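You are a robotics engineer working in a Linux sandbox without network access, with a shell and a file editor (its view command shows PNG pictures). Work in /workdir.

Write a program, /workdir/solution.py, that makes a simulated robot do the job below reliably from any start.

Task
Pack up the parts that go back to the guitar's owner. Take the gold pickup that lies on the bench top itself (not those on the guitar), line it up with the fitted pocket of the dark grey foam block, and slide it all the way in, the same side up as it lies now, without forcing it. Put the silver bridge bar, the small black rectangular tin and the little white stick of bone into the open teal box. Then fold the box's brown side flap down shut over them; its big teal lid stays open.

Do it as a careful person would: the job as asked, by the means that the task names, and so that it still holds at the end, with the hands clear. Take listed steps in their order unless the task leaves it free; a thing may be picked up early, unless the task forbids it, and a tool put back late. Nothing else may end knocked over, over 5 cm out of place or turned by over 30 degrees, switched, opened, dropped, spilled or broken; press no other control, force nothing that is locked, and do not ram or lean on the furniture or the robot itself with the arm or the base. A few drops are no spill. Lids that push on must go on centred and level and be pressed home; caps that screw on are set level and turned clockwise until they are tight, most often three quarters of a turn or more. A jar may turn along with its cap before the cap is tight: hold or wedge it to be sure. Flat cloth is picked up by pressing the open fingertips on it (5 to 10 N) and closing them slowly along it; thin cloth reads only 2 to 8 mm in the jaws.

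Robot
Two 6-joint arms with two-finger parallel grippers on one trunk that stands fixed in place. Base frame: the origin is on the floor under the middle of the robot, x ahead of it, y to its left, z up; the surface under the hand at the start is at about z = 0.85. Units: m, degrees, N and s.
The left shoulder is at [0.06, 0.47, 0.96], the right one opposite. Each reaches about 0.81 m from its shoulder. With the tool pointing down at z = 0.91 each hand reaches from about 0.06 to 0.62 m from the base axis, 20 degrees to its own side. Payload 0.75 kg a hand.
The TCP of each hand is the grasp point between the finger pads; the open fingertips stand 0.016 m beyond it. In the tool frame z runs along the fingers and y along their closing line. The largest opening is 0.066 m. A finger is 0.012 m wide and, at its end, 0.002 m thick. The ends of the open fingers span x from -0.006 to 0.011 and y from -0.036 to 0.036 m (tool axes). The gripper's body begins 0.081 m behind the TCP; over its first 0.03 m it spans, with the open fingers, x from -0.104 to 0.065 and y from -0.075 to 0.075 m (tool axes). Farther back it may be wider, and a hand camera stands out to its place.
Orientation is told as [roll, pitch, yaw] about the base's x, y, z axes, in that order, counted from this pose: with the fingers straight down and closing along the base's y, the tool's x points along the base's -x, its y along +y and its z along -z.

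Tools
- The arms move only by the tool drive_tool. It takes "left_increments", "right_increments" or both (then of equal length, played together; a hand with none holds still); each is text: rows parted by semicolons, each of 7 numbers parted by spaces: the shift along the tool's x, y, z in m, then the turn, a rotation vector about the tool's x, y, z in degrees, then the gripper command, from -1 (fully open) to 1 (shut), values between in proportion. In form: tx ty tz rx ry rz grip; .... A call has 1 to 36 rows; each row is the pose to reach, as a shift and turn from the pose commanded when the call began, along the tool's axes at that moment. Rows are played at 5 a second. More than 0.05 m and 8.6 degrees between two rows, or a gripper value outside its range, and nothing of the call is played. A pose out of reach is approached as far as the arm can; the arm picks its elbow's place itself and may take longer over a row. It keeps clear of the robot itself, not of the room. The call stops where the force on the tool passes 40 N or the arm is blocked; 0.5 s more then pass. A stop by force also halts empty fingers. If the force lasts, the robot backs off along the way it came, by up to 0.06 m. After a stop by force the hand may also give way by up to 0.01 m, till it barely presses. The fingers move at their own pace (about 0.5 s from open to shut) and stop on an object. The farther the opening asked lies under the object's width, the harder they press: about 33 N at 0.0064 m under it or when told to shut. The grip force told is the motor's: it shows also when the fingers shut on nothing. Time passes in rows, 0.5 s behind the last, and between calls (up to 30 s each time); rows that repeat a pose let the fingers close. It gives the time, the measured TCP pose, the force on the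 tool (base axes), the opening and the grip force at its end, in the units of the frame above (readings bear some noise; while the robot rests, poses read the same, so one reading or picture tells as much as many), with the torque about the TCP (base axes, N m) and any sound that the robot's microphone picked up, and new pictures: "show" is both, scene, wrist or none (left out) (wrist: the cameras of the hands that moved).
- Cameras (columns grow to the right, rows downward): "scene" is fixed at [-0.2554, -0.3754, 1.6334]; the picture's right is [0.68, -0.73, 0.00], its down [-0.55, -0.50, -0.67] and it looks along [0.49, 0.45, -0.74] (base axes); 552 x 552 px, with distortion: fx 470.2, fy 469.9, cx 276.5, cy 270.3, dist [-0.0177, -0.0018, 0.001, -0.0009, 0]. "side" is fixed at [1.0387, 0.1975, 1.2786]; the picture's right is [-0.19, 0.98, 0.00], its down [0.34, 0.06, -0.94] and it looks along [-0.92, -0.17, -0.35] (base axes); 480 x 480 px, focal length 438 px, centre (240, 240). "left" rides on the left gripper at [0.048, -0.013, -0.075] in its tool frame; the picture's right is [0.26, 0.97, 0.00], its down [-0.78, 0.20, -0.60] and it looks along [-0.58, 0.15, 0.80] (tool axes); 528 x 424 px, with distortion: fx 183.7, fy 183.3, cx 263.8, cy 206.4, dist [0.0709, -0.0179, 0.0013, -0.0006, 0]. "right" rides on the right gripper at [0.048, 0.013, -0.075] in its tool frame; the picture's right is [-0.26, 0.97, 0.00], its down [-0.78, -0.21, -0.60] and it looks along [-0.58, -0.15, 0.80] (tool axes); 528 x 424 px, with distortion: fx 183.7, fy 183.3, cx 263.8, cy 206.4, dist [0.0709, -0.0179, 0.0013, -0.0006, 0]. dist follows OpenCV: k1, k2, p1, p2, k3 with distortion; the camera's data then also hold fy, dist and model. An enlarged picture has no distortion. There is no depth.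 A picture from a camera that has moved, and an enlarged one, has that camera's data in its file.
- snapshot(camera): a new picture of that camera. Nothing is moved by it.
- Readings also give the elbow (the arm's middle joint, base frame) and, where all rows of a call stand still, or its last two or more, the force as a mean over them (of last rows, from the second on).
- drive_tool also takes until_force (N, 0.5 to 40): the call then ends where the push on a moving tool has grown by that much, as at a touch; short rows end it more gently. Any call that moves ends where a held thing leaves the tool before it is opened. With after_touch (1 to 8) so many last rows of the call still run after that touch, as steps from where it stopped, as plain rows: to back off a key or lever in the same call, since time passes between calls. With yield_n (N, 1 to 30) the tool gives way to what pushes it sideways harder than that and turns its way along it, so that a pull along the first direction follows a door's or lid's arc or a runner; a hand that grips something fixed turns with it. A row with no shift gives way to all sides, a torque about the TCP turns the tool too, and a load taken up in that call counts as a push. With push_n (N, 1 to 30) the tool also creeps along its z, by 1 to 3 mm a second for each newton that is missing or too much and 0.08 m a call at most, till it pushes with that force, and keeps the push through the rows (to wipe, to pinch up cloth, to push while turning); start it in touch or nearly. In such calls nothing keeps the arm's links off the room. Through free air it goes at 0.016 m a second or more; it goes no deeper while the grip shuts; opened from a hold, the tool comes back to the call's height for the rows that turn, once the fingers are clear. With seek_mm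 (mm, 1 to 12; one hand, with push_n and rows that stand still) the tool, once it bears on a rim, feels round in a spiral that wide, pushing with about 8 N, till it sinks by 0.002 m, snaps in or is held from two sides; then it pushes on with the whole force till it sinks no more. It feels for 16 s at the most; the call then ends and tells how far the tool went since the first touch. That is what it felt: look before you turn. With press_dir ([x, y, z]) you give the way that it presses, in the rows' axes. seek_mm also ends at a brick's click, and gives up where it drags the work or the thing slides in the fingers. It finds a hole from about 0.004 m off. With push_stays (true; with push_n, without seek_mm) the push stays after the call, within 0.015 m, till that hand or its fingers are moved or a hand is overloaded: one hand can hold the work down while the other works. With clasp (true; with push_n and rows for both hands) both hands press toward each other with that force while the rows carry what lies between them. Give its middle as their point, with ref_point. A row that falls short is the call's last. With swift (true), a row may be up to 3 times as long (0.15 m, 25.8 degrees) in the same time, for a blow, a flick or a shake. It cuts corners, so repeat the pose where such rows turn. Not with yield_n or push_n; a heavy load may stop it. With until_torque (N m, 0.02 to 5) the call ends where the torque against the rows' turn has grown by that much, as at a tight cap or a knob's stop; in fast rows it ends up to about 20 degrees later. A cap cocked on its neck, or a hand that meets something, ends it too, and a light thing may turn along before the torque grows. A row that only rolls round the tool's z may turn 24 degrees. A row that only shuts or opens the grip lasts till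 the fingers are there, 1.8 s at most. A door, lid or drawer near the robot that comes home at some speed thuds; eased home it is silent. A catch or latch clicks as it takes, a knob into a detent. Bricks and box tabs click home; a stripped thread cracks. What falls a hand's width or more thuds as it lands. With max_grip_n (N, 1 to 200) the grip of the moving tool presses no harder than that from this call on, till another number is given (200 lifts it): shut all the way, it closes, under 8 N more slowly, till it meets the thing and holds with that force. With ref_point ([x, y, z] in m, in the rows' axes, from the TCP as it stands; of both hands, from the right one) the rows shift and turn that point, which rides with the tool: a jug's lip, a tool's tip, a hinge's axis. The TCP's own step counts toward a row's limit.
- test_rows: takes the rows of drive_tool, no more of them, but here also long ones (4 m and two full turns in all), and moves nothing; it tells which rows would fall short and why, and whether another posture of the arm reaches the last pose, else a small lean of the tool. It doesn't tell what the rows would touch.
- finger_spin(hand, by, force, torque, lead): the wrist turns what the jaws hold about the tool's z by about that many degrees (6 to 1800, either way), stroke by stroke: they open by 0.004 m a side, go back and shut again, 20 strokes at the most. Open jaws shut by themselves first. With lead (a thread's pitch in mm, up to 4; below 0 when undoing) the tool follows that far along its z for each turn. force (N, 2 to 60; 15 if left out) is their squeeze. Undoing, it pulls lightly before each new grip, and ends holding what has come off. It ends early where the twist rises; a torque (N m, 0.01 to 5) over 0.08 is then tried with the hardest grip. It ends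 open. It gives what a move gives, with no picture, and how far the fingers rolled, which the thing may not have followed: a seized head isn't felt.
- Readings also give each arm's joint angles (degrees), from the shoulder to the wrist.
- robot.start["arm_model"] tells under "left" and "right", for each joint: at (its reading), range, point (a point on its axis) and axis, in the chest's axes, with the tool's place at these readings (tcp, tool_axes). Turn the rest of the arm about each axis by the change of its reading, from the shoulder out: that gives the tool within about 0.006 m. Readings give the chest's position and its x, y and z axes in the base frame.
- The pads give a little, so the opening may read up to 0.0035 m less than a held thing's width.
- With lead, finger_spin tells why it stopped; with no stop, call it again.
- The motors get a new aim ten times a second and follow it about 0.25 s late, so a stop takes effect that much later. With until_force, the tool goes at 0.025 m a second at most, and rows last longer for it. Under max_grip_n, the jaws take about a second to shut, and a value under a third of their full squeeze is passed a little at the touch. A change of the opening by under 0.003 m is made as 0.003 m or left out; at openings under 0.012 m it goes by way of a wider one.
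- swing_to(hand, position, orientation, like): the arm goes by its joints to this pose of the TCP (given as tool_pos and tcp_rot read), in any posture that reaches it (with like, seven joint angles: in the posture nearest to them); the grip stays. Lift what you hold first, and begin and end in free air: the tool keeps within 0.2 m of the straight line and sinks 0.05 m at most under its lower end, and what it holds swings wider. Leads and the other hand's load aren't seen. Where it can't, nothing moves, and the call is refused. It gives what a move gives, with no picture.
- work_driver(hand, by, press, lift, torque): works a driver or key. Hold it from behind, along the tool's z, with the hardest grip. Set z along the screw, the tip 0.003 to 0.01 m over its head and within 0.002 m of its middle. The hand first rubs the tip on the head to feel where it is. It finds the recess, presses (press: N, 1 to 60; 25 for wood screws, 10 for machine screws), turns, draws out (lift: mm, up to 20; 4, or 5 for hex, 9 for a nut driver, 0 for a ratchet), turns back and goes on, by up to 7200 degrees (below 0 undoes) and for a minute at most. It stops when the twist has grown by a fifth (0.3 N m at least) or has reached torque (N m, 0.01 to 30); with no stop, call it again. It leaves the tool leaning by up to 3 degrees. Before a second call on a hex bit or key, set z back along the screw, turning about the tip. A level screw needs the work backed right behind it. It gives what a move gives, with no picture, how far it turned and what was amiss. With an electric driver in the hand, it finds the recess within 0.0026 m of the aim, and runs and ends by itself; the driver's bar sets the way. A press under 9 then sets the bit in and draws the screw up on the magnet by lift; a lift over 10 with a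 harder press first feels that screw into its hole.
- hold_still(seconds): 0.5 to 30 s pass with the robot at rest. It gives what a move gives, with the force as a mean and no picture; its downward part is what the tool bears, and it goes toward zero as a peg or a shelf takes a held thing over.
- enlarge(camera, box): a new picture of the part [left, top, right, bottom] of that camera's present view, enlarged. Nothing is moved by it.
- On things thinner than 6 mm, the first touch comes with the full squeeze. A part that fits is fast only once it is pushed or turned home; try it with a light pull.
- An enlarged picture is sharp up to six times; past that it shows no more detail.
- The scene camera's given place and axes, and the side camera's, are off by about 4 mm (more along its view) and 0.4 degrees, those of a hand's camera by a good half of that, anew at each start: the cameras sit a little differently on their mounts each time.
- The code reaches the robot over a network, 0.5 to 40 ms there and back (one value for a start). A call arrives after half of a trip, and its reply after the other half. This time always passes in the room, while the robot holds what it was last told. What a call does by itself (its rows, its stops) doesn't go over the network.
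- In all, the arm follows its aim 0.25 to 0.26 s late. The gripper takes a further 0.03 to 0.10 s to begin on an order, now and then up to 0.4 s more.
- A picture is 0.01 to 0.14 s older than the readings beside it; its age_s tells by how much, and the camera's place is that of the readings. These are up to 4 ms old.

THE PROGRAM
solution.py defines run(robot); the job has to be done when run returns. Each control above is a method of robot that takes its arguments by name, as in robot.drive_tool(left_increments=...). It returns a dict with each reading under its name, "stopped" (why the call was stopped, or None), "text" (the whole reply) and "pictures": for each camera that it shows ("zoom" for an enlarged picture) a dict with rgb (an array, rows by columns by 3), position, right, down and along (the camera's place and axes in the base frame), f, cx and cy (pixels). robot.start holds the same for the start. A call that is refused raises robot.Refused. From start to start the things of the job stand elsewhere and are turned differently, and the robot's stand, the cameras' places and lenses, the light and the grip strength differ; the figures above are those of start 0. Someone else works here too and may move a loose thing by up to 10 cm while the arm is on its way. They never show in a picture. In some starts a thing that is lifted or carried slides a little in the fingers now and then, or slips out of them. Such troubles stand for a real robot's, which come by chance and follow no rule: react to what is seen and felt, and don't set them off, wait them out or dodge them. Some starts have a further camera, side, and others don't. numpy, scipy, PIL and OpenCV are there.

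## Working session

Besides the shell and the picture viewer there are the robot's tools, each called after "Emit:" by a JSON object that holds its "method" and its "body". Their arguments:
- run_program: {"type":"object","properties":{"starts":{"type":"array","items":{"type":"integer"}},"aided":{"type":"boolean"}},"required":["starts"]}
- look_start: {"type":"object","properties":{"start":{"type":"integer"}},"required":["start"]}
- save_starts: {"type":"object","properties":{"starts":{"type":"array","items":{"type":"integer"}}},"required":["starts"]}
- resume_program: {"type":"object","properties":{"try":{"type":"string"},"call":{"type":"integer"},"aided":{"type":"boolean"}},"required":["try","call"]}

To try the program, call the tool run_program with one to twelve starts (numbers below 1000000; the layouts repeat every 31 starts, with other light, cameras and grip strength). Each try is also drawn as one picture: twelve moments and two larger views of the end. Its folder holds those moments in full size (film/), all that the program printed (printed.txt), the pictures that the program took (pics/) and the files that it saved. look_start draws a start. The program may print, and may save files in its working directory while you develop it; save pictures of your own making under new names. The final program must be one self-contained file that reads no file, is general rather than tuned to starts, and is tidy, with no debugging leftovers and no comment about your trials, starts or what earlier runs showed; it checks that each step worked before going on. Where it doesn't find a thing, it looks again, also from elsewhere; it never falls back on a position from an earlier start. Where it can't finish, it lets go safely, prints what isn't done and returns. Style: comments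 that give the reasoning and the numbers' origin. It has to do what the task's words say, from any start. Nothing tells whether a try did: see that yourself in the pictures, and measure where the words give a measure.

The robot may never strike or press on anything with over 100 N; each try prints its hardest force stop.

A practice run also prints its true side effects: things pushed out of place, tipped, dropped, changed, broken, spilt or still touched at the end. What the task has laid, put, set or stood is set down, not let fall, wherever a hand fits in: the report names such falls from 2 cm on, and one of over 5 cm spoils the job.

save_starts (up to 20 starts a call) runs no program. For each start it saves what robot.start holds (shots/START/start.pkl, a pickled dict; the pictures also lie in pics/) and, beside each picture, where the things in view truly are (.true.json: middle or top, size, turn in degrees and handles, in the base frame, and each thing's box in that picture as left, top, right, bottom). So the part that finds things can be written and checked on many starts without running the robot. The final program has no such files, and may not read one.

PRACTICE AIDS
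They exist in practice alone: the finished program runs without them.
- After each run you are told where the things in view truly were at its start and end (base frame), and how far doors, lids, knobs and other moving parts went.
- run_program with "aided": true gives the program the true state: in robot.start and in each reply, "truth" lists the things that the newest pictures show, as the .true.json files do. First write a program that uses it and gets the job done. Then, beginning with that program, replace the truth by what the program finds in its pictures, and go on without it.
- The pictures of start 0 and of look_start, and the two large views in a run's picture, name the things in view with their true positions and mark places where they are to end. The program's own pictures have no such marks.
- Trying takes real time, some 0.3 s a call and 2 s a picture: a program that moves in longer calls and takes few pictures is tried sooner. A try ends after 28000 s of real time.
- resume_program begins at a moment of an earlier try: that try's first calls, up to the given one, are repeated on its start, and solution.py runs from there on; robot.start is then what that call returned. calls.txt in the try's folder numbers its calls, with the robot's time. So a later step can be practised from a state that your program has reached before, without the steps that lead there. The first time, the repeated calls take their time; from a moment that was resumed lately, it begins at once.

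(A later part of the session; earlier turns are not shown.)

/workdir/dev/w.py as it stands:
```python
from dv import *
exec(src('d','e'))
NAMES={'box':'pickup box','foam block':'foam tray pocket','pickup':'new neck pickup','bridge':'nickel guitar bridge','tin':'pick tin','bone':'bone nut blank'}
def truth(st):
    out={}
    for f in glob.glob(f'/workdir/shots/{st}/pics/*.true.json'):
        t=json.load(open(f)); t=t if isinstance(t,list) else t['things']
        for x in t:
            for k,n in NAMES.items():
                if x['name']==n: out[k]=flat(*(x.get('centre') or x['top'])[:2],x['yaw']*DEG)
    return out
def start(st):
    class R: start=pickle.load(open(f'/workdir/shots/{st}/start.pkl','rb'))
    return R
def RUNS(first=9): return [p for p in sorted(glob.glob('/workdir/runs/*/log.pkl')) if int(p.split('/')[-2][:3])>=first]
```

```bash
cd /workdir && wc -l src/*.py && cat src/g_eyes.py
```

```text
   82 src/a_head.py
  212 src/b_arm.py
  261 src/c_view.py
  154 src/d_things.py
  241 src/e_hand.py
  191 src/f_plan.py
  213 src/g_eyes.py
  415 src/h_job.py
 1769 total


# ----------------------------------------------------------------------------
# Finding the things
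# ----------------------------------------------------------------------------

LIKELY, ENOUGH, SURE = 0.45, 0.55, 0.75  # shares of a thing's edges that are found


def reddish(colours):
    return colours[..., 0] > 1.3 * colours[..., 1] + 5


def bench_edge(view):
    """The x at which the bench top begins: just beyond its reddish wooden lip."""
    x = np.arange(0.12, 0.4, 2 * MM)
    pixels = view.pixels(np.transpose(grid(x, np.arange(-0.5, 0.5, 0.01), [TABLE])))
    share = (reddish(look_up(view.image, pixels)) & view.shows(pixels)).reshape(len(x), -1).mean(1)
    return x[share >= 0.6 * share.max()].max() if share.max() > 0.15 else x[0]


def level(pose, z=TABLE):
    return flat(*pose[:2, 3], yaw_of(pose), z)


def apart(thing, a, b):
    """How far the thing's corners lie from each other at the two poses."""
    corners = np.transpose(grid((-0.5, 0.5), (-0.5, 0.5), [0])) * thing.size
    return np.linalg.norm(carry(a, corners) - carry(b, corners), axis=1).max()


def over(thing, points, border=0.0):
    """Which of the points lie within the thing's outline, seen from above."""
    return (np.abs(carry(inverse(thing.pose), points)[:, :2]) < thing.size[:2] / 2 + border).all(1)


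def doubts(hand, thing):
    """How far a thing may be off its guess, off the bench and out of level, by who looks."""
    height, tilt = (5, 0.6) if hand is None else (1.5, 0.6) if hand.calibrated else (12, 4)
    if thing.handled and not thing.small:  # a dropped pickup may lean on the foam
        height, tilt = 6, 10
    return np.array([10 * MM, 10 * MM, height * MM, tilt * DEG, tilt * DEG, 8 * DEG])


def around(point, radius):
    return point[:2, None] + (-radius, radius)


def cells_for(thing, things, zone):
    """Where in the zone the thing could lie: on the bench, in the box or on the foam."""
    x_range = np.clip(zone[0], *thing.zone[0] + (0, 0.04))
    cells = np.transpose(grid(np.arange(*x_range, thing.grain), np.arange(*zone[1], thing.grain), [TABLE]))
    under, height = (things[0], BOX_FLOOR) if thing.small else (things[1], FOAM_TOP)
    if thing.handled and under.pose is not None:
        cells[over(under, cells), 2] += height * MM
    return cells


def mask_decoys(view, thing, things, hand):
    """Hide what has rims like a bar or a stick: the other things, the bench's lip and the studded mat."""
    for other in things if thing.small else things[:1]:
        confirmed = hand and other.seen_by is hand
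        if other.pose is not None and other is not thing and (confirmed or things.index(other) < things.index(thing)):
            for frame, half in other.solids:
                view.hide(carry(other.pose @ frame, CORNERS * (half + (2.5 if confirmed else 8) * MM)))
    if thing.small:
        # The mat begins 30 to 60 mm behind the zone, and a dark part may lie right up to it. A strip
        # of it half as wide as the thing can safely be left in sight.
        grey, behind = view.image.mean(-1), thing.zone[0, 1] + 0.02 + thing.size[1] / 2
        mat = (view.bench_x() > behind) & (grey < 0.5 * np.percentile(grey, 90))
        stud = 3 * MM * view.focal / (view.pose[2, 3] - TABLE)  # in pixels
        for decoy, border in ((reddish(view.image), 2), (mat, int(stud) + 2)):
            view.foreign |= decoy & (hand is not None)  # from afar, a true fit may stray onto them
            view.free[cv2.dilate(decoy.astype(np.uint8), np.ones((2 * border + 1,) * 2)) > 0] = 0
    return view


def search(view, thing, cells, hand):
    """The best fit of the thing on any of the cells, or None if none of them is in view."""
    def fit_from(shape, pose):
        return Sighting(view, shape, pose, doubts(hand, thing), 1.5 * thing.grain)

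    # A thing with two like ends keeps the end that it had ahead.
    yaws = thing.yaws + (0 if thing.pose is None else yaw_of(thing.pose) - np.pi / 2)
    fits = [(fit_from(shape, pose), score) for shape in thing.shapes()
            for pose, score in likely_poses(view, shape, cells, yaws, thing.grain, 8)]
    if not fits:
        return None
    best = max(fits, key=lambda fit: fit[0].support + fit[1])[0]
    # A poor fit may have caught a wrong edge: start it again from close by.
    steps = np.array([(0, 1), (0, -1), (1, 0), (-1, 0)]) * thing.grain if best.support < SURE else []
    others = [fit_from(shape, best.guess @ shift(*step)) for step in steps for shape in thing.shapes()]
    return best_of([best, *others])


def resting_pose(pose, thing, box):
    """Things lie level on the bench or the box's floor; only the pickup may get onto the foam."""
    if thing.small:
        return level(pose, TABLE + BOX_FLOOR * MM * (box.pose is not None and over(box, pose[None, :3, 3])[0]))
    return pose if thing.handled and pose[2, 3] > TABLE + 5 * MM else level(pose)


def wedged_poses(pose):
    """How the pickup can hang in the pocket's mouth: rolled or pitched about its middle, 14 mm up."""
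    leans = np.concatenate([turn("x", np.array([35, -35]) * DEG), turn("y", np.array([17, -17]) * DEG)])
    return level(pose, pose[2, 3]) @ shift(z=14 * MM) @ leans @ shift(z=-14 * MM)


def spot(hand, thing, radius=0.03):
    """Look for the thing within radius of where it was, without moving. Returns the sighting."""
    view = mask_decoys(hand.look(thing.outline(radius / 2)), thing, hand.things, hand)
    doubt, least = doubts(hand, thing), 0.2
    if thing.seen_by is hand and not thing.small:  # a few edges tell that it has stayed put
        doubt, least = doubt * (0.4, 0.4, 1, 1, 1, 0.3), 0.07
    fit = Sighting(view, thing.shape, thing.pose, doubt, 1.5 * thing.grain, least)
    if fit.support < SURE:
        other = search(view, thing, cells_for(thing, hand.things, around(thing.pose[:, 3], radius)), hand)
        fit = other if other and other.support > fit.support + 0.05 else fit
    if thing.handled and not thing.small:
        fit = best_of([fit, *(Sighting(view, thing.shape, pose, doubts(hand, thing), 6 * MM)
                              for pose in wedged_poses(fit.pose))])
    if fit.support < ENOUGH:
        return None
    thing.shape, thing.pose = fit.shape, resting_pose(fit.pose, thing, hand.things[0])
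    thing.seen_by = hand if hand.calibrated else None
    if hand.calibrated and not thing.small:  # the seen height of a broad thing tells what error the arm has left
        thing.pose[2, 3] = fit.pose[2, 3]
    return fit


def as_look(hand, thing, fit):
    """A sighting as the calibration takes it.

    Blur and glare shift edges by up to a millimetre, which spoils distance and
    tilt the more, the narrower the thing is. Its bearing stays good.
    """
    eye, share = (inverse(fit.pose) @ fit.view.pose)[:3, 3], MM / thing.size[1]
    covariance = fit.covariance + np.diag(np.repeat([0.5 * MM, 0.2 * DEG], 3) ** 2)
    covariance[:3, :3] += np.outer(eye, eye) * share ** 2
    covariance[3:5, 3:5] += np.eye(2) * share ** 2
    return hand.motors, inverse(hand.pose) @ fit.pose, covariance


def sweep(thing, things, zone, look, hand=None):
    """A likely pose of the thing in a stretch of the bench, or None. look(points) takes the picture."""
    frame = np.transpose(grid(*zone, (TABLE, TABLE + np.ptp(thing.shape.points[:, 2]))))
    fit = search(mask_decoys(look(frame), thing, things, hand), thing, cells_for(thing, things, zone), hand)
    return resting_pose(fit.pose, thing, things[0]) if fit and fit.support > LIKELY else None


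def sight_load(hand):
    """See how the pickup sits in the fingers: they fix its yaw and roll, but it may slide and pitch."""
    held, shape = hand.pose @ hand.hold, hand.load.shape
    view = hand.look(carry(held, shape.points * 1.3), hide_load=False)
    doubt = [4 * MM, MM, 3 * MM, 2 * DEG, 6 * DEG, 2 * DEG]
    fit = Sighting(view, shape, held, doubt, 5 * MM)
    if fit.support < 0.65:
        for along, down, pitch in zip(*grid((-7, 0, 7), (0, 5), (-14, 0, 14))):
            other = Sighting(view, shape, held @ shift(along * MM, 0, -down * MM) @ turn("y", pitch * DEG),
                             doubt, 5 * MM)
            fit = other if other.support > fit.support + 0.05 else fit
    if fit.support < LIKELY:
        raise Trouble("the pickup cannot be made out in the fingers")
    hand.hold = inverse(hand.pose) @ fit.pose
    return fit.pose


def height_in_pocket(pose, foam):
    """How high above the bench the highest corner of the pickup's underside is."""
    return carry(inverse(foam) @ pose, rectangle(*PICKUP_BODY[:2], 0) * MM)[:, 2].max()


def is_entered(pose, foam):
    """Whether a pickup at that pose stands level in the pocket, with its whole underside below the rim."""
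    within = inverse(foam) @ pose
    square = np.abs(within[:2, 3]).max() < 5 * MM and abs(within[0, 0]) > 0.99 and within[2, 2] > 0.99
    return square and height_in_pocket(pose, foam) < (FOAM_TOP - 2) * MM


def is_seated(hand, pickup, foam):
    """Whether the pickup lies on the pocket's floor; the walls fix all but its height and tilt."""
    seat = foam @ shift(z=POCKET_FLOOR * MM)
    view = hand.look(carry(seat, pickup.shape.points * 1.4))
    # Under a colour cast the pocket's rim can pass for a change to gold. Then brightness
    # still tells the pickup from the black gap round it, but needs more evidence.
    for paint, needed in ((GOLD, ENOUGH), (LIGHT, SURE)):
        fit = Sighting(view, pickup_shape(paint), seat, [0.7 * MM, 0.7 * MM, 6 * MM, 3 * DEG, 3 * DEG, DEG], 6 * MM)
        if fit.support > needed and height_in_pocket(fit.pose, foam) < (POCKET_FLOOR + 4) * MM:
            return True
    return False


def flap_angle(hand, box):
    """Measure how far the flap stands open, and bring the box's pose and shape up to date."""
    view = hand.look(box.outline(0.01))
    angles = np.array([0, 10, 25, 45, 70, 100, 126]) * DEG
    fit = best_of(Sighting(view, box_shape(angle), box.pose, doubts(hand, box), 12 * MM) for angle in angles)
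    if fit.support < ENOUGH:
        return None
    hinge = fit.pose @ in_metres(FLAP_HINGE)
    only_hinge = np.array([0.5 * MM, 0.5 * MM, 0.5 * MM, 0.2 * DEG, 15 * DEG, 0.2 * DEG])
    # The box's walls can pass for a half-shut flap, so the angles in between need better
    # evidence. Seen edge-on, a flap cannot be told from the rim at all.
    eye = (inverse(hinge) @ view.pose)[:3, 3]
    facing = np.abs(np.sin(np.arctan2(eye[2], eye[0]) - angles)) > 0.2
    flaps = {angle: Sighting(view, flap_shape(angle), hinge @ turn("y", -angle), only_hinge, 6 * MM, 0.15)
             for angle in angles[facing]}
    flap = flaps[max(flaps, key=lambda angle: flaps[angle].support + 0.15 * (angle in (0, angles[-1])))]
    if flap.support < ENOUGH:
        return None
    angle = -as_step(inverse(hinge) @ flap.pose)[4]
    box.pose, box.seen_by, box.shape, box.solids = level(fit.pose), hand, box_shape(angle), box_solids(angle)
    return angle
```

```bash
cd /workdir && cat src/h_job.py
```

```text
# ----------------------------------------------------------------------------
# The job
# ----------------------------------------------------------------------------

# Views for calibration: share of the usual distance, and outward lean, sideways lean and spin in degrees.
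STUDY_VIEWS = [(1.35, 0, 0, 0), (0.9, -10, 22, 60), (0.9, -10, -22, -70), (0.8, 25, 0, -20),
               (1.1, 10, 15, -40), (1.1, 10, -15, 40), (1.25, 0, 0, 90)]
TRIES = 10
SHUT = 6 * DEG  # the angle of a flap that lies flat is measured to about 2 degrees


class Job:
    def __init__(self, robot):
        self.cameras = [Camera(robot, name) for name in ("scene", "side") if name in robot.start["pictures"]]
        self.things = make_things(bench_edge(self.cameras[0].plain))
        self.box, self.foam, self.pickup, *self.parts = self.things
        self.left, self.right = (Hand(robot, side, self.things) for side in ("left", "right"))
        self.hand = self.left  # only one hand is over the work at a time

    # ---- Getting ready

    def rest_posture(self, hand):
        """Drawn in before its own shoulder, above the box's lid and out of the other's way."""
        return hand.joints_for(shift(0.25, 1.05 * hand.shoulder[1], TABLE + 0.25) @ DOWN)

    def park(self):
        hand = self.hand
        if hand.load:
            self.put_back()
        hand.travel(self.rest_posture(hand))
        hand.set_opening(WIDE_OPEN)

    def use(self, hand):
        if hand is not self.hand:
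            self.park()
            self.hand = hand
        if not hand.calibrated:
            self.study(self.foam if hand is self.left else self.box, 4)
        return hand

    def wake(self):
        """Rise clear of the lid, whose place is not known yet, and find the cameras' true seats."""
        for self.hand in (self.right, self.left):
            hand = self.hand
            hand.follow([next(hand.exits(hand.q, TABLE + 0.27))[1], self.rest_posture(hand)])
            sightings = [hand.sight_fingers()]
            for spin in (60, -60):  # a dark thing behind the fingers can blot out their edges
                if best_of(sightings).support < 0.9:
                    hand.follow([self.rest_posture(hand) + (0, 0, 0, 0, 0, spin * DEG)])
                    sightings.append(hand.sight_fingers())
            hand.mount = inverse(best_of(sightings).pose) @ hand.mount

    def survey(self):
        """A first idea of where the things lie; each is looked at closely before it is touched."""
        for thing in self.things:
            for camera in self.cameras:
                if thing.pose is None:
                    thing.pose = self.overlook(thing, thing.zone, camera)
        if self.box.pose is None:  # nothing low may be approached before the tall lid is found
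            self.locate(self.box)

    def study(self, thing, count):
        """Look at a thing from several sides. That the looks must agree calibrates the arm there."""
        hand, looks = self.hand, []
        if thing.pose is None:
            self.locate(thing)
        anchor = thing.pose[:2, 3]
        for share, *angles in STUDY_VIEWS:
            hand.travel(hand.vantage(thing.marks(), share * thing.distance, *angles, ignore=[thing]))
            look = as_look(hand, thing, spot(hand, thing, 0.08) or self.locate(thing))
            for looks in (looks + [look], [look]):  # it may have been moved, or a look was wrong
                hand.studies[thing] = anchor, looks
                offset, pose, worst = hand.calibrate()
                if worst < 6:
                    break
            hand.offset, thing.pose = offset, pose
            if len(looks) == count:
                hand.calibrated, thing.seen_by = True, hand
                return
        del hand.studies[thing]
        raise Trouble(f"the {hand.side} hand's looks at the {thing.name} do not agree")

    def prepare(self, hand, thing, count):
        """The arm's errors change across the bench, so it is calibrated wherever it is to work."""
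        self.use(hand)
        if thing not in hand.studies:
            self.study(thing, count)

    # ---- Looking

    def overlook(self, thing, zone, camera):
        """Search the zone with a fixed camera."""
        def look(points):
            view = camera.zoom(points)
            self.left.hide_arm(view)
            self.right.hide_arm(view)
            return view

        return sweep(thing, self.things, zone, look)

    def scan(self, thing, point, distance):
        """Search the bench around the point with the hand's camera."""
        try:
            posture = self.hand.vantage(np.array([[*point[:2], TABLE + 0.01]]), distance, ignore=[thing])
        except Trouble:
            return None
        self.hand.travel(posture)
        return sweep(thing, self.things, around(point, 0.55 * distance), self.hand.look, self.hand)

    def guesses(self, thing):
        """Places where the thing may be: where it was, then wherever a camera finds its like."""
        last = thing.pose
        yield last
        if last is not None:  # it is moved by 10 cm at the most, and seldom bounces farther
            yield self.scan(thing, last[:3, 3], 0.25)
        zone = thing.zone + [(0, 0.04), (-0.08, 0.08)]
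        for camera in self.cameras:
            yield self.overlook(thing, zone, camera)
        points = np.transpose(grid(zone[0].mean() + np.array([-0.08, 0.08]),
                                   np.linspace(*zone[1] + (0.08, -0.08), 4), [TABLE]))
        if thing is not self.box and self.box.pose is not None:  # in it, and under its lid and flap
            sides = np.array([(0, 0, 0), (1, 0, 0), (-1, 0, 0), (0, 1, 0), (0, -1, 0)])
            points = np.vstack([points, carry(self.box.pose, 0.09 * sides)])
        middle = zone.mean(1) if last is None else last[:2, 3]
        for point in sorted(points, key=lambda point: np.linalg.norm(point[:2] - middle)):
            yield self.scan(thing, point, 0.2 if thing.small else 0.26)

    def inspect(self, thing, radius):
        """Go and look closely at the thing's supposed place. Returns the sighting or None."""
        for _, *angles in STUDY_VIEWS[:3]:
            try:
                posture = self.hand.vantage(thing.marks(), thing.distance, *angles, ignore=[thing])
            except Trouble:
                return None
            self.hand.travel(posture)
            fit = spot(self.hand, thing, radius)
            if fit or not (thing.small and self.hand.dazzled):  # glare swallows a light part, but not from all sides
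                break
        return fit

    def locate(self, thing):
        """A fresh, close sighting of the thing."""
        hand, last, needed = self.hand, thing.pose, ENOUGH
        if thing.small and thing.misses >= 2:  # that may have been a look-alike: search once for a sure sighting
            needed, thing.misses = SURE, 0
        fit = last is not None and hand.faces(thing) and spot(hand, thing)
        if fit and fit.support >= needed:
            return fit
        for guess in self.guesses(thing):
            if guess is not None:
                thing.pose, thing.seen_by = guess, None
                fit = self.inspect(thing, 0.05)
                if fit and fit.support >= needed:
                    return fit
                thing.pose = last
        thing.pose = None if thing.small and needed == ENOUGH else last
        raise Trouble(f"the {thing.name} is not to be seen")

    def check_stayed(self, thing, planned):
        """A look on the way: someone may have moved the thing since the plan was made."""
        hand, posture = self.hand, self.hand.q
        seen = spot(hand, thing)
        # From close above, the fingers may hide the box's rim, and its floor's edges may pass for it.
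        trusted = seen and (seen.support > 0.7 or apart(thing, thing.pose, planned) < 6 * MM)
        stepped_back = thing is self.box and not trusted
        if stepped_back:
            thing.pose = planned
            seen = self.inspect(thing, 0.1)
        if not seen:
            if hand.load:  # nothing is carried about on a search
                self.put_back()
            self.locate(thing)
            raise Trouble(f"the {thing.name} had to be looked for")
        if apart(thing, thing.pose, planned) > 12 * MM:
            raise Trouble(f"the {thing.name} is not where it was")
        if stepped_back:
            hand.travel(posture)

    def in_box(self, part):
        return part.pose is not None and over(self.box, part.pose[None, :3, 3])[0]

    # ---- Taking and letting go

    def press(self, path):
        """Bring the shut fingertips along the path and on down till they press lightly. Returns the depth."""
        hand = self.hand
        hand.set_opening(0)
        hand.travel(hand.joints_for(path[0]))
        hand.go_straight(path[1:-1])
        hand.settle(hand.joints_for(path[-2]))
        for depth in np.arange(4, 25, 2) * MM:
            if hand.touch_down(hand.joints_for(shift(z=-depth) @ path[-1])) > 2.5 * MM:  # about 10 N
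                break
        return depth

    def drag(self, thing):
        """Press on the thing and slide it out to where the fingers fit round it."""
        hand = self.hand
        approach = plan_pressing(hand, thing)
        path = plan_dragging(hand, thing, approach[-1])
        depth = self.press(approach)
        thing.pose, thing.handled = path[-1] @ inverse(path[0]) @ thing.pose, True
        hand.go_straight(shift(z=-depth) @ path, 0.004, free=False)

    def take(self, thing, onward=None):
        hand, planned = self.hand, thing.pose
        thing.misses += 1
        try:
            grasp, width = plan_grasp(hand, thing, onward)
        except Trouble:
            self.drag(thing)
            raise
        hand.set_opening(width + FINGER_ROOM)
        hand.travel(hand.joints_for(planned @ grasp @ shift(z=-HOVER[0])))
        leaning = planned[2, 2] < np.cos(10 * DEG)  # then what it leans on hides part of it from here
        for height in HOVER[2:4]:
            there = leaning or spot(hand, thing) or (thing.small and hand.dazzled)  # in glare the last look stands
            if not there or apart(thing, thing.pose, planned) > 12 * MM:
                raise Trouble(f"the {thing.name} is not where it was")
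            hand.go_straight([thing.pose @ grasp @ shift(z=-height)])
        hand.settle(hand.joints_for(thing.pose @ grasp @ shift(z=-HOVER[3])))
        if hand.touch_down(hand.joints_for(thing.pose @ grasp)) > 5 * MM:
            raise Trouble(f"the fingers landed on something at the {thing.name}")
        hand.set_opening(0)
        thing.handled = True
        narrowest = max(width - 5 * MM, MM)  # the pads give by up to 3.5 mm
        if not narrowest < hand.width < width + 4 * MM:
            raise Trouble(f"the fingers missed the {thing.name}")
        hand.load, hand.hold, hand.origin = thing, inverse(grasp), thing.pose @ grasp
        thing.pose, thing.fallen, thing.misses = None, False, 0
        hand.go_straight(hand.origin @ shift(z=-np.array([0.015, LIFT])))
        if hand.width < narrowest:  # it has rolled, and the fingers could squeeze it out
            self.put_back()
            raise Trouble(f"the {thing.name} hung by an edge only")

    def let_go(self, floor):
        """Open the fingers a little; the load stays below them, on a floor of that height."""
        hand = self.hand
        hand.set_opening(min(max(hand.width + RELEASE + 2 * MM, 13 * MM), WIDE_OPEN))
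        hand.load.pose, hand.load.seen_by = level(hand.pose @ hand.hold, floor), None
        hand.load = None

    def put_back(self):
        """Set the load down where it was taken."""
        hand = self.hand
        above = hand.origin @ shift(z=-LIFT)
        floor = (hand.origin @ hand.hold)[2, 3]
        hand.travel(hand.joints_for(above))
        hand.touch_down(hand.joints_for(hand.origin))
        self.let_go(floor)
        hand.go_straight([above])

    # ---- The steps

    def seat_pickup(self):
        hand, foam, pickup = self.use(self.left), self.foam, self.pickup

        def onward(hold):
            try:
                return plan_seating(hand, foam, hold)[1]
            except Trouble:
                return np.inf

        if not hand.load:
            # Only a look from straight above tells how a pickup lies in the pocket's mouth.
            if pickup.handled and is_seated(hand, pickup, (self.inspect(foam, 0.05) or self.locate(foam)).pose):
                return
            self.locate(pickup)
            if is_entered(pickup.pose, foam.pose):
                self.press(plan_pressing(hand, pickup))
                raise Trouble("the pickup had stuck on its way down the pocket")
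            self.take(pickup, onward)
        try:
            sight_load(hand)
            way, _ = plan_seating(hand, foam, hand.hold)
        except Trouble:  # it has slid too far in the fingers: take it afresh
            self.put_back()
            raise
        planned = foam.pose
        hand.travel(hand.joints_for(planned @ way[0] @ inverse(hand.hold)))
        for step in way[1:3]:  # the camera sees pocket and pickup together, so its own errors cancel
            self.check_stayed(foam, planned)
            sight_load(hand)
            tool = foam.pose @ step @ inverse(hand.hold)
            hand.go_straight([tool], 0.005)
            hand.settle(hand.joints_for(tool))
        tools = foam.pose @ way @ inverse(hand.hold)
        try:
            hand.go_straight(tools[3:-1], 0.002, free=False)
            hand.touch_down(hand.joints_for(tools[-1]))
        finally:  # drawn out again, the pickup could lift the block with it
            self.let_go(TABLE + POCKET_FLOOR * MM)
        foam.pose = foam.pose @ shift(*way[-1, :2, 3])
        hand.draw_back(0.05)
        if not is_seated(hand, pickup, self.locate(foam).pose):
            raise Trouble("the pickup has not slid all the way in")

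    def pack(self, part):
        hand, box = self.use(self.right), self.box
        if hand.load not in (None, part):
            self.put_back()
        if not hand.load:
            self.locate(part)
            if self.in_box(part) and not part.fallen:
                return
            part.fallen = False  # what fell into the box gets one try at being laid down properly
            self.take(part)
        path, planned = plan_placing(hand, box), box.pose
        hand.travel(hand.joints_for(planned @ path[0]))
        self.check_stayed(box, planned)
        hand.go_straight(box.pose @ path[:-1])
        if hand.touch_down(hand.joints_for(box.pose @ path[-1])) > 12 * MM:
            raise Trouble(f"the {part.name} has not reached the box's floor")
        self.let_go(TABLE + BOX_FLOOR * MM)
        hand.go_straight(box.pose @ path[-2::-1])
        hand.set_opening(hand.opening + 0.015)
        self.locate(part)
        if not self.in_box(part):
            raise Trouble(f"the {part.name} is not in the box")
        if part.name == "tin":  # the pads pinch its overhanging lid, which lifts if the tin slides in them
            path = plan_pressing(hand, part)
            self.press(path)
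            hand.go_straight(path[1::-1])
            hand.set_opening(part.size[1] + FINGER_ROOM)

    def look_at_flap(self):
        """Its angle, seen from a slant across the hinge, where the height of its edge shows."""
        hand, box = self.hand, self.box
        hand.set_opening(WIDE_OPEN)
        for slant in (20, -20, 0):
            across = (hand.heading(box.pose[:3, 3]).T @ box.pose)[:2, 0]
            hand.travel(hand.vantage(box.marks(), 0.14, *slant * across * np.sign(across[0]), ignore=[box]))
            angle = flap_angle(hand, box)
            if angle is not None:
                return angle
        self.locate(box)
        raise Trouble("the flap cannot be made out")

    def fold_flap(self):
        box, angle = self.box, self.look_at_flap()
        if angle < SHUT:
            return
        hand, path = plan_folding((self.hand, self.left if self.hand is self.right else self.right), box, angle)
        if hand is not self.hand:
            self.use(hand)
            self.look_at_flap()
        planned = box.pose
        hand.set_opening(0)
        hand.travel(hand.joints_for(planned @ path[0]))
        self.check_stayed(box, planned)
        hand.go_straight(box.pose @ path[:3])
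        hand.go_straight(box.pose @ path[3:], 0.006, free=False)
        hand.play([hand.command] * 4)  # a moment for the fold to set
        box.shape, box.solids = box_shape(0), box_solids(0)
        hand.draw_back(0.04)
        if self.look_at_flap() > SHUT:
            raise Trouble("the flap is not shut")

    # ---- Trying again

    def recover(self):
        """After trouble: note a lost load, and draw back from whatever is near."""
        hand = self.hand
        if hand.load:
            hand.set_opening(0)
            if hand.width < 2 * MM:
                hand.load.fallen = True
                self.let_go(TABLE)
        elif hand.opening == 0 and hand.width > MM:  # shut on something that it should not hold
            hand.set_opening(min(hand.width + FINGER_ROOM, WIDE_OPEN))
        depth = TABLE + 0.085 - hand.pose[2, 3]
        if depth > 0:
            hand.draw_back(depth)
        if not hand.load and hand.clearance(hand.q[None], WIDE_OPEN) > 0:
            hand.set_opening(WIDE_OPEN)  # out of the camera's way

    def persist(self, step, *arguments, tries=TRIES):
        """Repeat a step till it works. Each step starts from what it finds."""
        for attempt in range(tries + 1):
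            try:
                if attempt:
                    self.recover()
                if attempt < tries:
                    step(*arguments)
                    return True
            except Trouble as trouble:
                print(f"Trouble: {trouble}.")
        return False

    def run(self):
        """Returns what is not done."""
        self.persist(self.wake)
        self.persist(self.survey, tries=2)
        self.persist(self.prepare, self.left, self.box, 2, tries=2)
        self.persist(self.prepare, self.left, self.pickup, 3, tries=2)
        undone = [] if self.persist(self.seat_pickup) else ["the pickup is not seated in the foam"]
        for part in self.parts:  # all three are seen closely first, so that taking one does not knock another
            self.persist(self.prepare, self.right, part, 3, tries=2)
        # The second round looks at each part once more before the flap hides it.
        packed = {part: self.persist(self.pack, part, tries=tries) for tries in (TRIES, 2) for part in self.parts}
        undone += [f"the {part.name} is not seen in the box" for part in self.parts if not packed[part]]
        # A part that was carried off and is now nowhere to be seen most likely lies under another in the box.
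        inside = [self.in_box(part) or (part.handled and part.pose is None) for part in self.parts]
        if self.hand.load or not all(inside) or not self.persist(self.fold_flap):
            undone.append("the flap is not shut")
        if not self.persist(self.park, tries=3):
            undone.append("the hand is not clear")
        return undone


def run(robot):
    undone = Job(robot).run()
    print("Not done: " + "; ".join(undone) + "." if undone else "Done.")
```

```bash
cd /workdir && cat dev/lg.py && sed -n 112,135p runs/055_start3138/printed.txt && cat src/d_things.py
```

```text
from w import *
def load(run): return pickle.load(open(glob.glob(f'/workdir/runs/{run}/log.pkl')[0],'rb'))
def view(r):
    v=View(dict(r,rgb=cv2.imdecode(r['jpg'],1)),r['pose']); v.free=np.unpackbits(r['free'])[:v.free.size].reshape(v.free.shape); return v
TH={t.name:t for t in make_things(.22)}
def show(r,text=''):
    v=view(r); im=np.clip(v.image[:,:,::-1]*np.where(v.free[...,None],1,.7)+np.where(v.free[...,None],0,[40,0,40]),0,255).astype(np.uint8)
    fits=[(n,p,(0,255,0)) for n,p,s in r['fits']] or ([(r['tag'][5:] or 'box',r['guess'],(0,0,255))] if 'guess' in r else [])
    for n,p,c in fits:
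        for q in v.pixels(carry(p,TH[n].shape.edges(v,p)[0][::2])): cv2.circle(im,tuple(int(np.clip(a,-999,999)*16) for a in q),16,c,-1,cv2.LINE_AA,4)
    cv2.putText(im,f"{text} {r['cam']} {r['tag']} {[round(float(f[2]),2) for f in r['fits']]}",(3,20),0,.6,(255,255,0),2); return im
if __name__=='__main__':
    ims=[]
    for a in sys.argv[3:]:
        if '_' in a: L=load(a)
        else:
            for i in (range(int(a.split('-')[0]),int(a.split('-')[1])+1) if '-' in a else [int(a)]): ims.append(show(L[i],str(i)))
    tile(ims,int(sys.argv[1]),int(sys.argv[2]),'/workdir/tmp/a.png')
   truth moved bone [-3.  2.] yaw 1 [0.853, 0.861] 0
  [54] t290 r spot bone 0.96 d[ 0.1 -1.4  1.3] err [5.3 0.8 4.3] yaw 0.3
== pack ['bridge'] t 289.8 cpu 36
  [55] t292 r spot bridge 0.90 d[1.3 0.1 0.8] err [6.4 1.1 3.8] yaw -0.0
== pack ['tin'] t 291.9 cpu 37
  [56] t292 r spot tin 0.85 d[ 1.3 -1.5 -4.5] err [ 8.8  1.8 -1.5] yaw 0.2
== pack ['bone'] t 291.9 cpu 37
  [57] t292 r spot bone 0.94 d[ 1.   0.4 -0.4] err [6.3 1.2 2.6] yaw 0.3
== fold_flap [] t 291.9 cpu 37
  [58] flap 126.5 126.1 box err [7.1 0.9 0. ] yaw 0.2
  grip 0.0
  [59] t300 r spot box 0.89 d[-0.7  1.   1.8] err [6.4 2.  1.8] yaw -0.3
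  contact move miss [-1.5  0.2 -6.9] F [11.4, 9.2, 20.3]
   truth moved tin [2. 2.] yaw 0 [0.853, 0.861] 0
   truth box flap -0.0
  [60] flap 8.0 -0.0 box err [8.6 2.4 0. ] yaw 0.2
Trouble: the flap is not shut.
  [61] flap 9.2 -0.0 box err [8.6 2.3 0. ] yaw 0.2
  grip 0.0
  [62] t324 r spot box 0.71 d[-1.7  0.1 -1.4] err [ 6.9  2.4 -1.4] yaw 0.3
  contact move miss [ -0.1   0.8 -10.5] F [3.6, 2.3, 19.9]
  [63] flap 7.9 -0.0 box err [8.4 2.9 0. ] yaw 0.6
Trouble: the flap is not shut.
  [64] flap 7.5 -0.0 box err [8.8 2.6 0. ] yaw 0.3


# ----------------------------------------------------------------------------
# The things, in mm, measured in enlarged pictures. Each has its origin on the
# bench under its middle, x along its length.
# ----------------------------------------------------------------------------

def rectangle(length, width, z, x=0.0, corner=0.0):
    """Level outline, with its corners cut off by corner."""
    a, b, c = length / 2, width / 2, corner
    half = np.array([(a, c - b), (a, b - c), (a - c, b), (c - a, b)] if c else [(a, -b), (a, b)])
    return np.array([(x + u, v, z) for u, v in (*half, *-half)])


def walls(foot, top, paint):
    return [([foot[i - 1], foot[i], top[i], top[i - 1]], paint) for i in range(len(top))]


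def block(top, paint):
    """The faces of a solid that reaches from the outline top down to the bench."""
    return [(top, paint)] + walls(np.multiply(top, (1, 1, 0)), top, paint)


def in_metres(frame):
    return np.c_[frame[:, :3], frame[:, 3] * (MM, MM, MM, 1)]


def slab(x, y, z, frame=np.eye(4)):
    """An obstacle that spans these ranges of the frame: its pose and its half sizes."""
    spans = np.array([x, y, z]) * MM
    return in_metres(frame) @ shift(*spans.mean(1)), np.ptp(spans, axis=1) / 2


class Thing:
    """grain: the step of a search for it. half_turn: it looks the same turned by 180 degrees.
    tipped: its shapes when it lies on a side.
    """

    def __init__(self, name, shape, size, grain, zone, solids=None, half_turn=True, tipped=()):
        self.name, self.zone, self.grain = name, np.array(zone), grain * MM
        self.shape, self.upright, self.tipped = shape, shape, tipped
        self.upright_size = np.array(size) * MM
        length, width, height = size
        self.small = height < 15
        self.distance = (60 + 0.8 * length) * MM  # from the hand, for a close look
        self.solids = solids or [slab((-length / 2, length / 2), (-width / 2, width / 2), (0, height))]
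        period = np.pi if half_turn else 2 * np.pi
        self.yaws = np.linspace(0, period, int(period * length / 2.5 / grain), endpoint=False)
        self.pose = None  # not found yet, or in a hand
        self.seen_by = None  # the hand whose camera gave the pose
        self.handled = False  # once it has been in a hand it may lie any way up
        self.fallen = False
        self.misses = 0  # grasps in a row that have failed

    @property
    def size(self):
        return self.upright_size[[0, 2, 1]] if self.shape in self.tipped else self.upright_size

    def shapes(self):
        return [self.upright, *self.tipped] if self.handled and self.tipped else [self.shape]

    def marks(self):
        """Two points on its top that a camera should have in sight."""
        return carry(self.pose, self.size * [(-0.3, 0, 1), (0.3, 0, 1)])

    def outline(self, border=0.0):
        """Points that frame the thing for a picture."""
        return np.vstack([carry(self.pose, self.shape.points[::4]) + border * np.array(d)
                          for d in ((1, 0, 0), (-1, 0, 0), (0, 1, 0), (0, -1, 0))])


# The box's flap hinges on its -x wall and its lid on its +y wall.
BOX_RIM, BOX_FLOOR = 56.5, 3.0
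FLAP_HINGE = shift(-64.7, 0, 57)
FLAP = np.array([(-1.5, -63, 0.8), (61.7, -54.3, 0.8), (61.7, 51.9, 0.8), (-1.5, 62.5, 0.8)])
FLAP_OPEN = 126 * DEG
LID = shift(0, 66.9, 58) @ turn("z", -90 * DEG) @ turn("y", -118.2 * DEG)


def box_shape(flap_angle):
    rim = rectangle(130.2, 133.4, BOX_RIM)
    flap = carry(FLAP_HINGE @ turn("y", -flap_angle) @ shift(z=np.array([0, -0.3])), FLAP)
    lid = carry(LID, rectangle(138.7, 130, 1.9, x=66.35))
    tuck = carry(LID, np.array([(135.7, -62, 0), (135.7, 62, 0), (135.7, 62, -18), (135.7, -62, -18)]))
    lining = [(63.8, -65, BOX_FLOOR), (63.8, 65, BOX_FLOOR), (63.8, 65, 56.8), (63.8, -65, 56.8)]
    stripe = [(-65.1, -66.9, 0), (65.1, -66.9, 0), (65.1, -66.9, 7.1), (-65.1, -66.9, 7.1)]
    return Shape([*walls(rim * (1, 1, 0), rim, TEAL), (flap[0], TEAL), (flap[1], BROWN), (lid, TEAL),
                  (lining, BROWN), (stripe, BROWN)], [(rim * (1, 1, 0), TEAL), (tuck, TEAL)], spacing=3)


def box_solids(flap_angle):
    sides = [slab((-65, 65), (s * 64, s * 67), (0, 57)) for s in (1, -1)]
    sides += [slab((s * 62, s * 65), (-67, 67), (0, 57)) for s in (1, -1)]
    return [*sides, slab((0, 136), (-65, 65), (-1, 2), LID), slab((133, 136), (-62, 62), (-19, 0), LID),
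            slab((0, 62), (-62, 62), (-1, 1), FLAP_HINGE @ turn("y", -flap_angle))]


# The foam's origin is under the middle of its pocket.
FOAM_TOP, POCKET_FLOOR, POCKET = 24.6, 4.0, (71.6, 38.6)
FOAM_OUTLINE = [(-55.88, 59.49), (48.04, 65.89), (53.85, -58.8), (-45.62, -58.43)]
PICKUP_BODY, SPINE_WIDTH = (70.0, 37.2, 17.4), 17.0


def foam_shape():
    pocket = [(rectangle(*POCKET, FOAM_TOP + 0.02), ANY), (rectangle(86.6, 13.9, FOAM_TOP + 0.01), ANY)]
    return Shape(block([(x, y, FOAM_TOP) for x, y in FOAM_OUTLINE], DARK) + pocket, spacing=1.8)


def pickup_shape(paint=GOLD):
    """It lies face down: two feet and the coiled cable stand up from its back."""
    top, cable = rectangle(70, 37.56, 17.4, corner=1.5), rectangle(72, 24, 25, corner=8)
    faces = [(top, paint), *walls(rectangle(69.8, 36.5, 0.5, corner=1.5), top, paint),
             *((rectangle(8.9, 12.2, 28.8, x), paint) for x in (-38, 38))]
    return Shape(faces, [(cable, paint), *walls(rectangle(68, 24, 17.4, corner=8), cable, paint)])


def bridge_shape():
    """A low bar with round ends and a post hole in each; its saddles stand inside the outline."""
    holes = [(rectangle(4.4, 4.4, 10.05, x, corner=1.3), BLACK) for x in (-37.2, 37.2)]
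    return Shape(block(rectangle(83, 12, 10, corner=3.5), SILVER) + holes, spacing=1.6)


def tipped_bridge_shape(side):
    """On its flank, with its six saddles sticking out toward that side."""
    saddles = [(rectangle(7.9, 3.8, 9, x) + (0, 5.1 * side, 0), SILVER) for x in np.linspace(-25.5, 25.5, 6)]
    return Shape(block(rectangle(82.5, 10.2, 11.5) - (0, 1.9 * side, 0), SILVER) + saddles, spacing=1.6)


def tin_shape():
    """Its lid overhangs a little."""
    top = rectangle(44.4, 31, 10)
    return Shape([(top, BLACK), *walls(rectangle(43.4, 29.6, 0), top, BLACK)], spacing=1.8)


def flap_shape(angle):
    """The flap's three free edges, in the frame of its hinge. Over the shady inside, its back looks light."""
    back, hinge = LIGHT if angle < 60 * DEG else TEAL, rectangle(20, 130, 0.8, x=-11.5)
    return Shape([(FLAP, back), (FLAP - (0, 0, 0.3), BROWN)], [(hinge, back), (hinge - (0, 0, 0.3), BROWN)], 2)


def make_things(edge):
    """A zone holds the ranges of x and y in which a thing is looked for first."""
    free = (edge - 0.01, edge + 0.29)  # from the bench's edge to just short of the guitar and its mat
    right = (free, (-0.5, -0.02))
    return (Thing("box", box_shape(FLAP_OPEN), (130, 134, BOX_RIM), 7, (free, (-0.25, 0.15)),
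                  box_solids(FLAP_OPEN), half_turn=False),
            Thing("foam block", foam_shape(), (108, 126, FOAM_TOP), 5, (free, (-0.03, 0.37)),
                  [slab((-55, 53), (-59, 65), (0, FOAM_TOP))], half_turn=False),
            Thing("pickup", pickup_shape(), (85, 37.2, 29), 4, (free, (0.15, 0.55))),
            Thing("bridge", bridge_shape(), (84, 12, 14), 3, right,
                  tipped=[tipped_bridge_shape(side) for side in (1, -1)]),
            Thing("tin", tin_shape(), (44, 30, 10), 3, right),
            Thing("bone", Shape(block(rectangle(43, 5, 8), LIGHT), spacing=1.5), (43, 5, 8), 2, right,
                  tipped=[Shape(block(rectangle(43, 7.7, 5), LIGHT), spacing=1.8)]))
```

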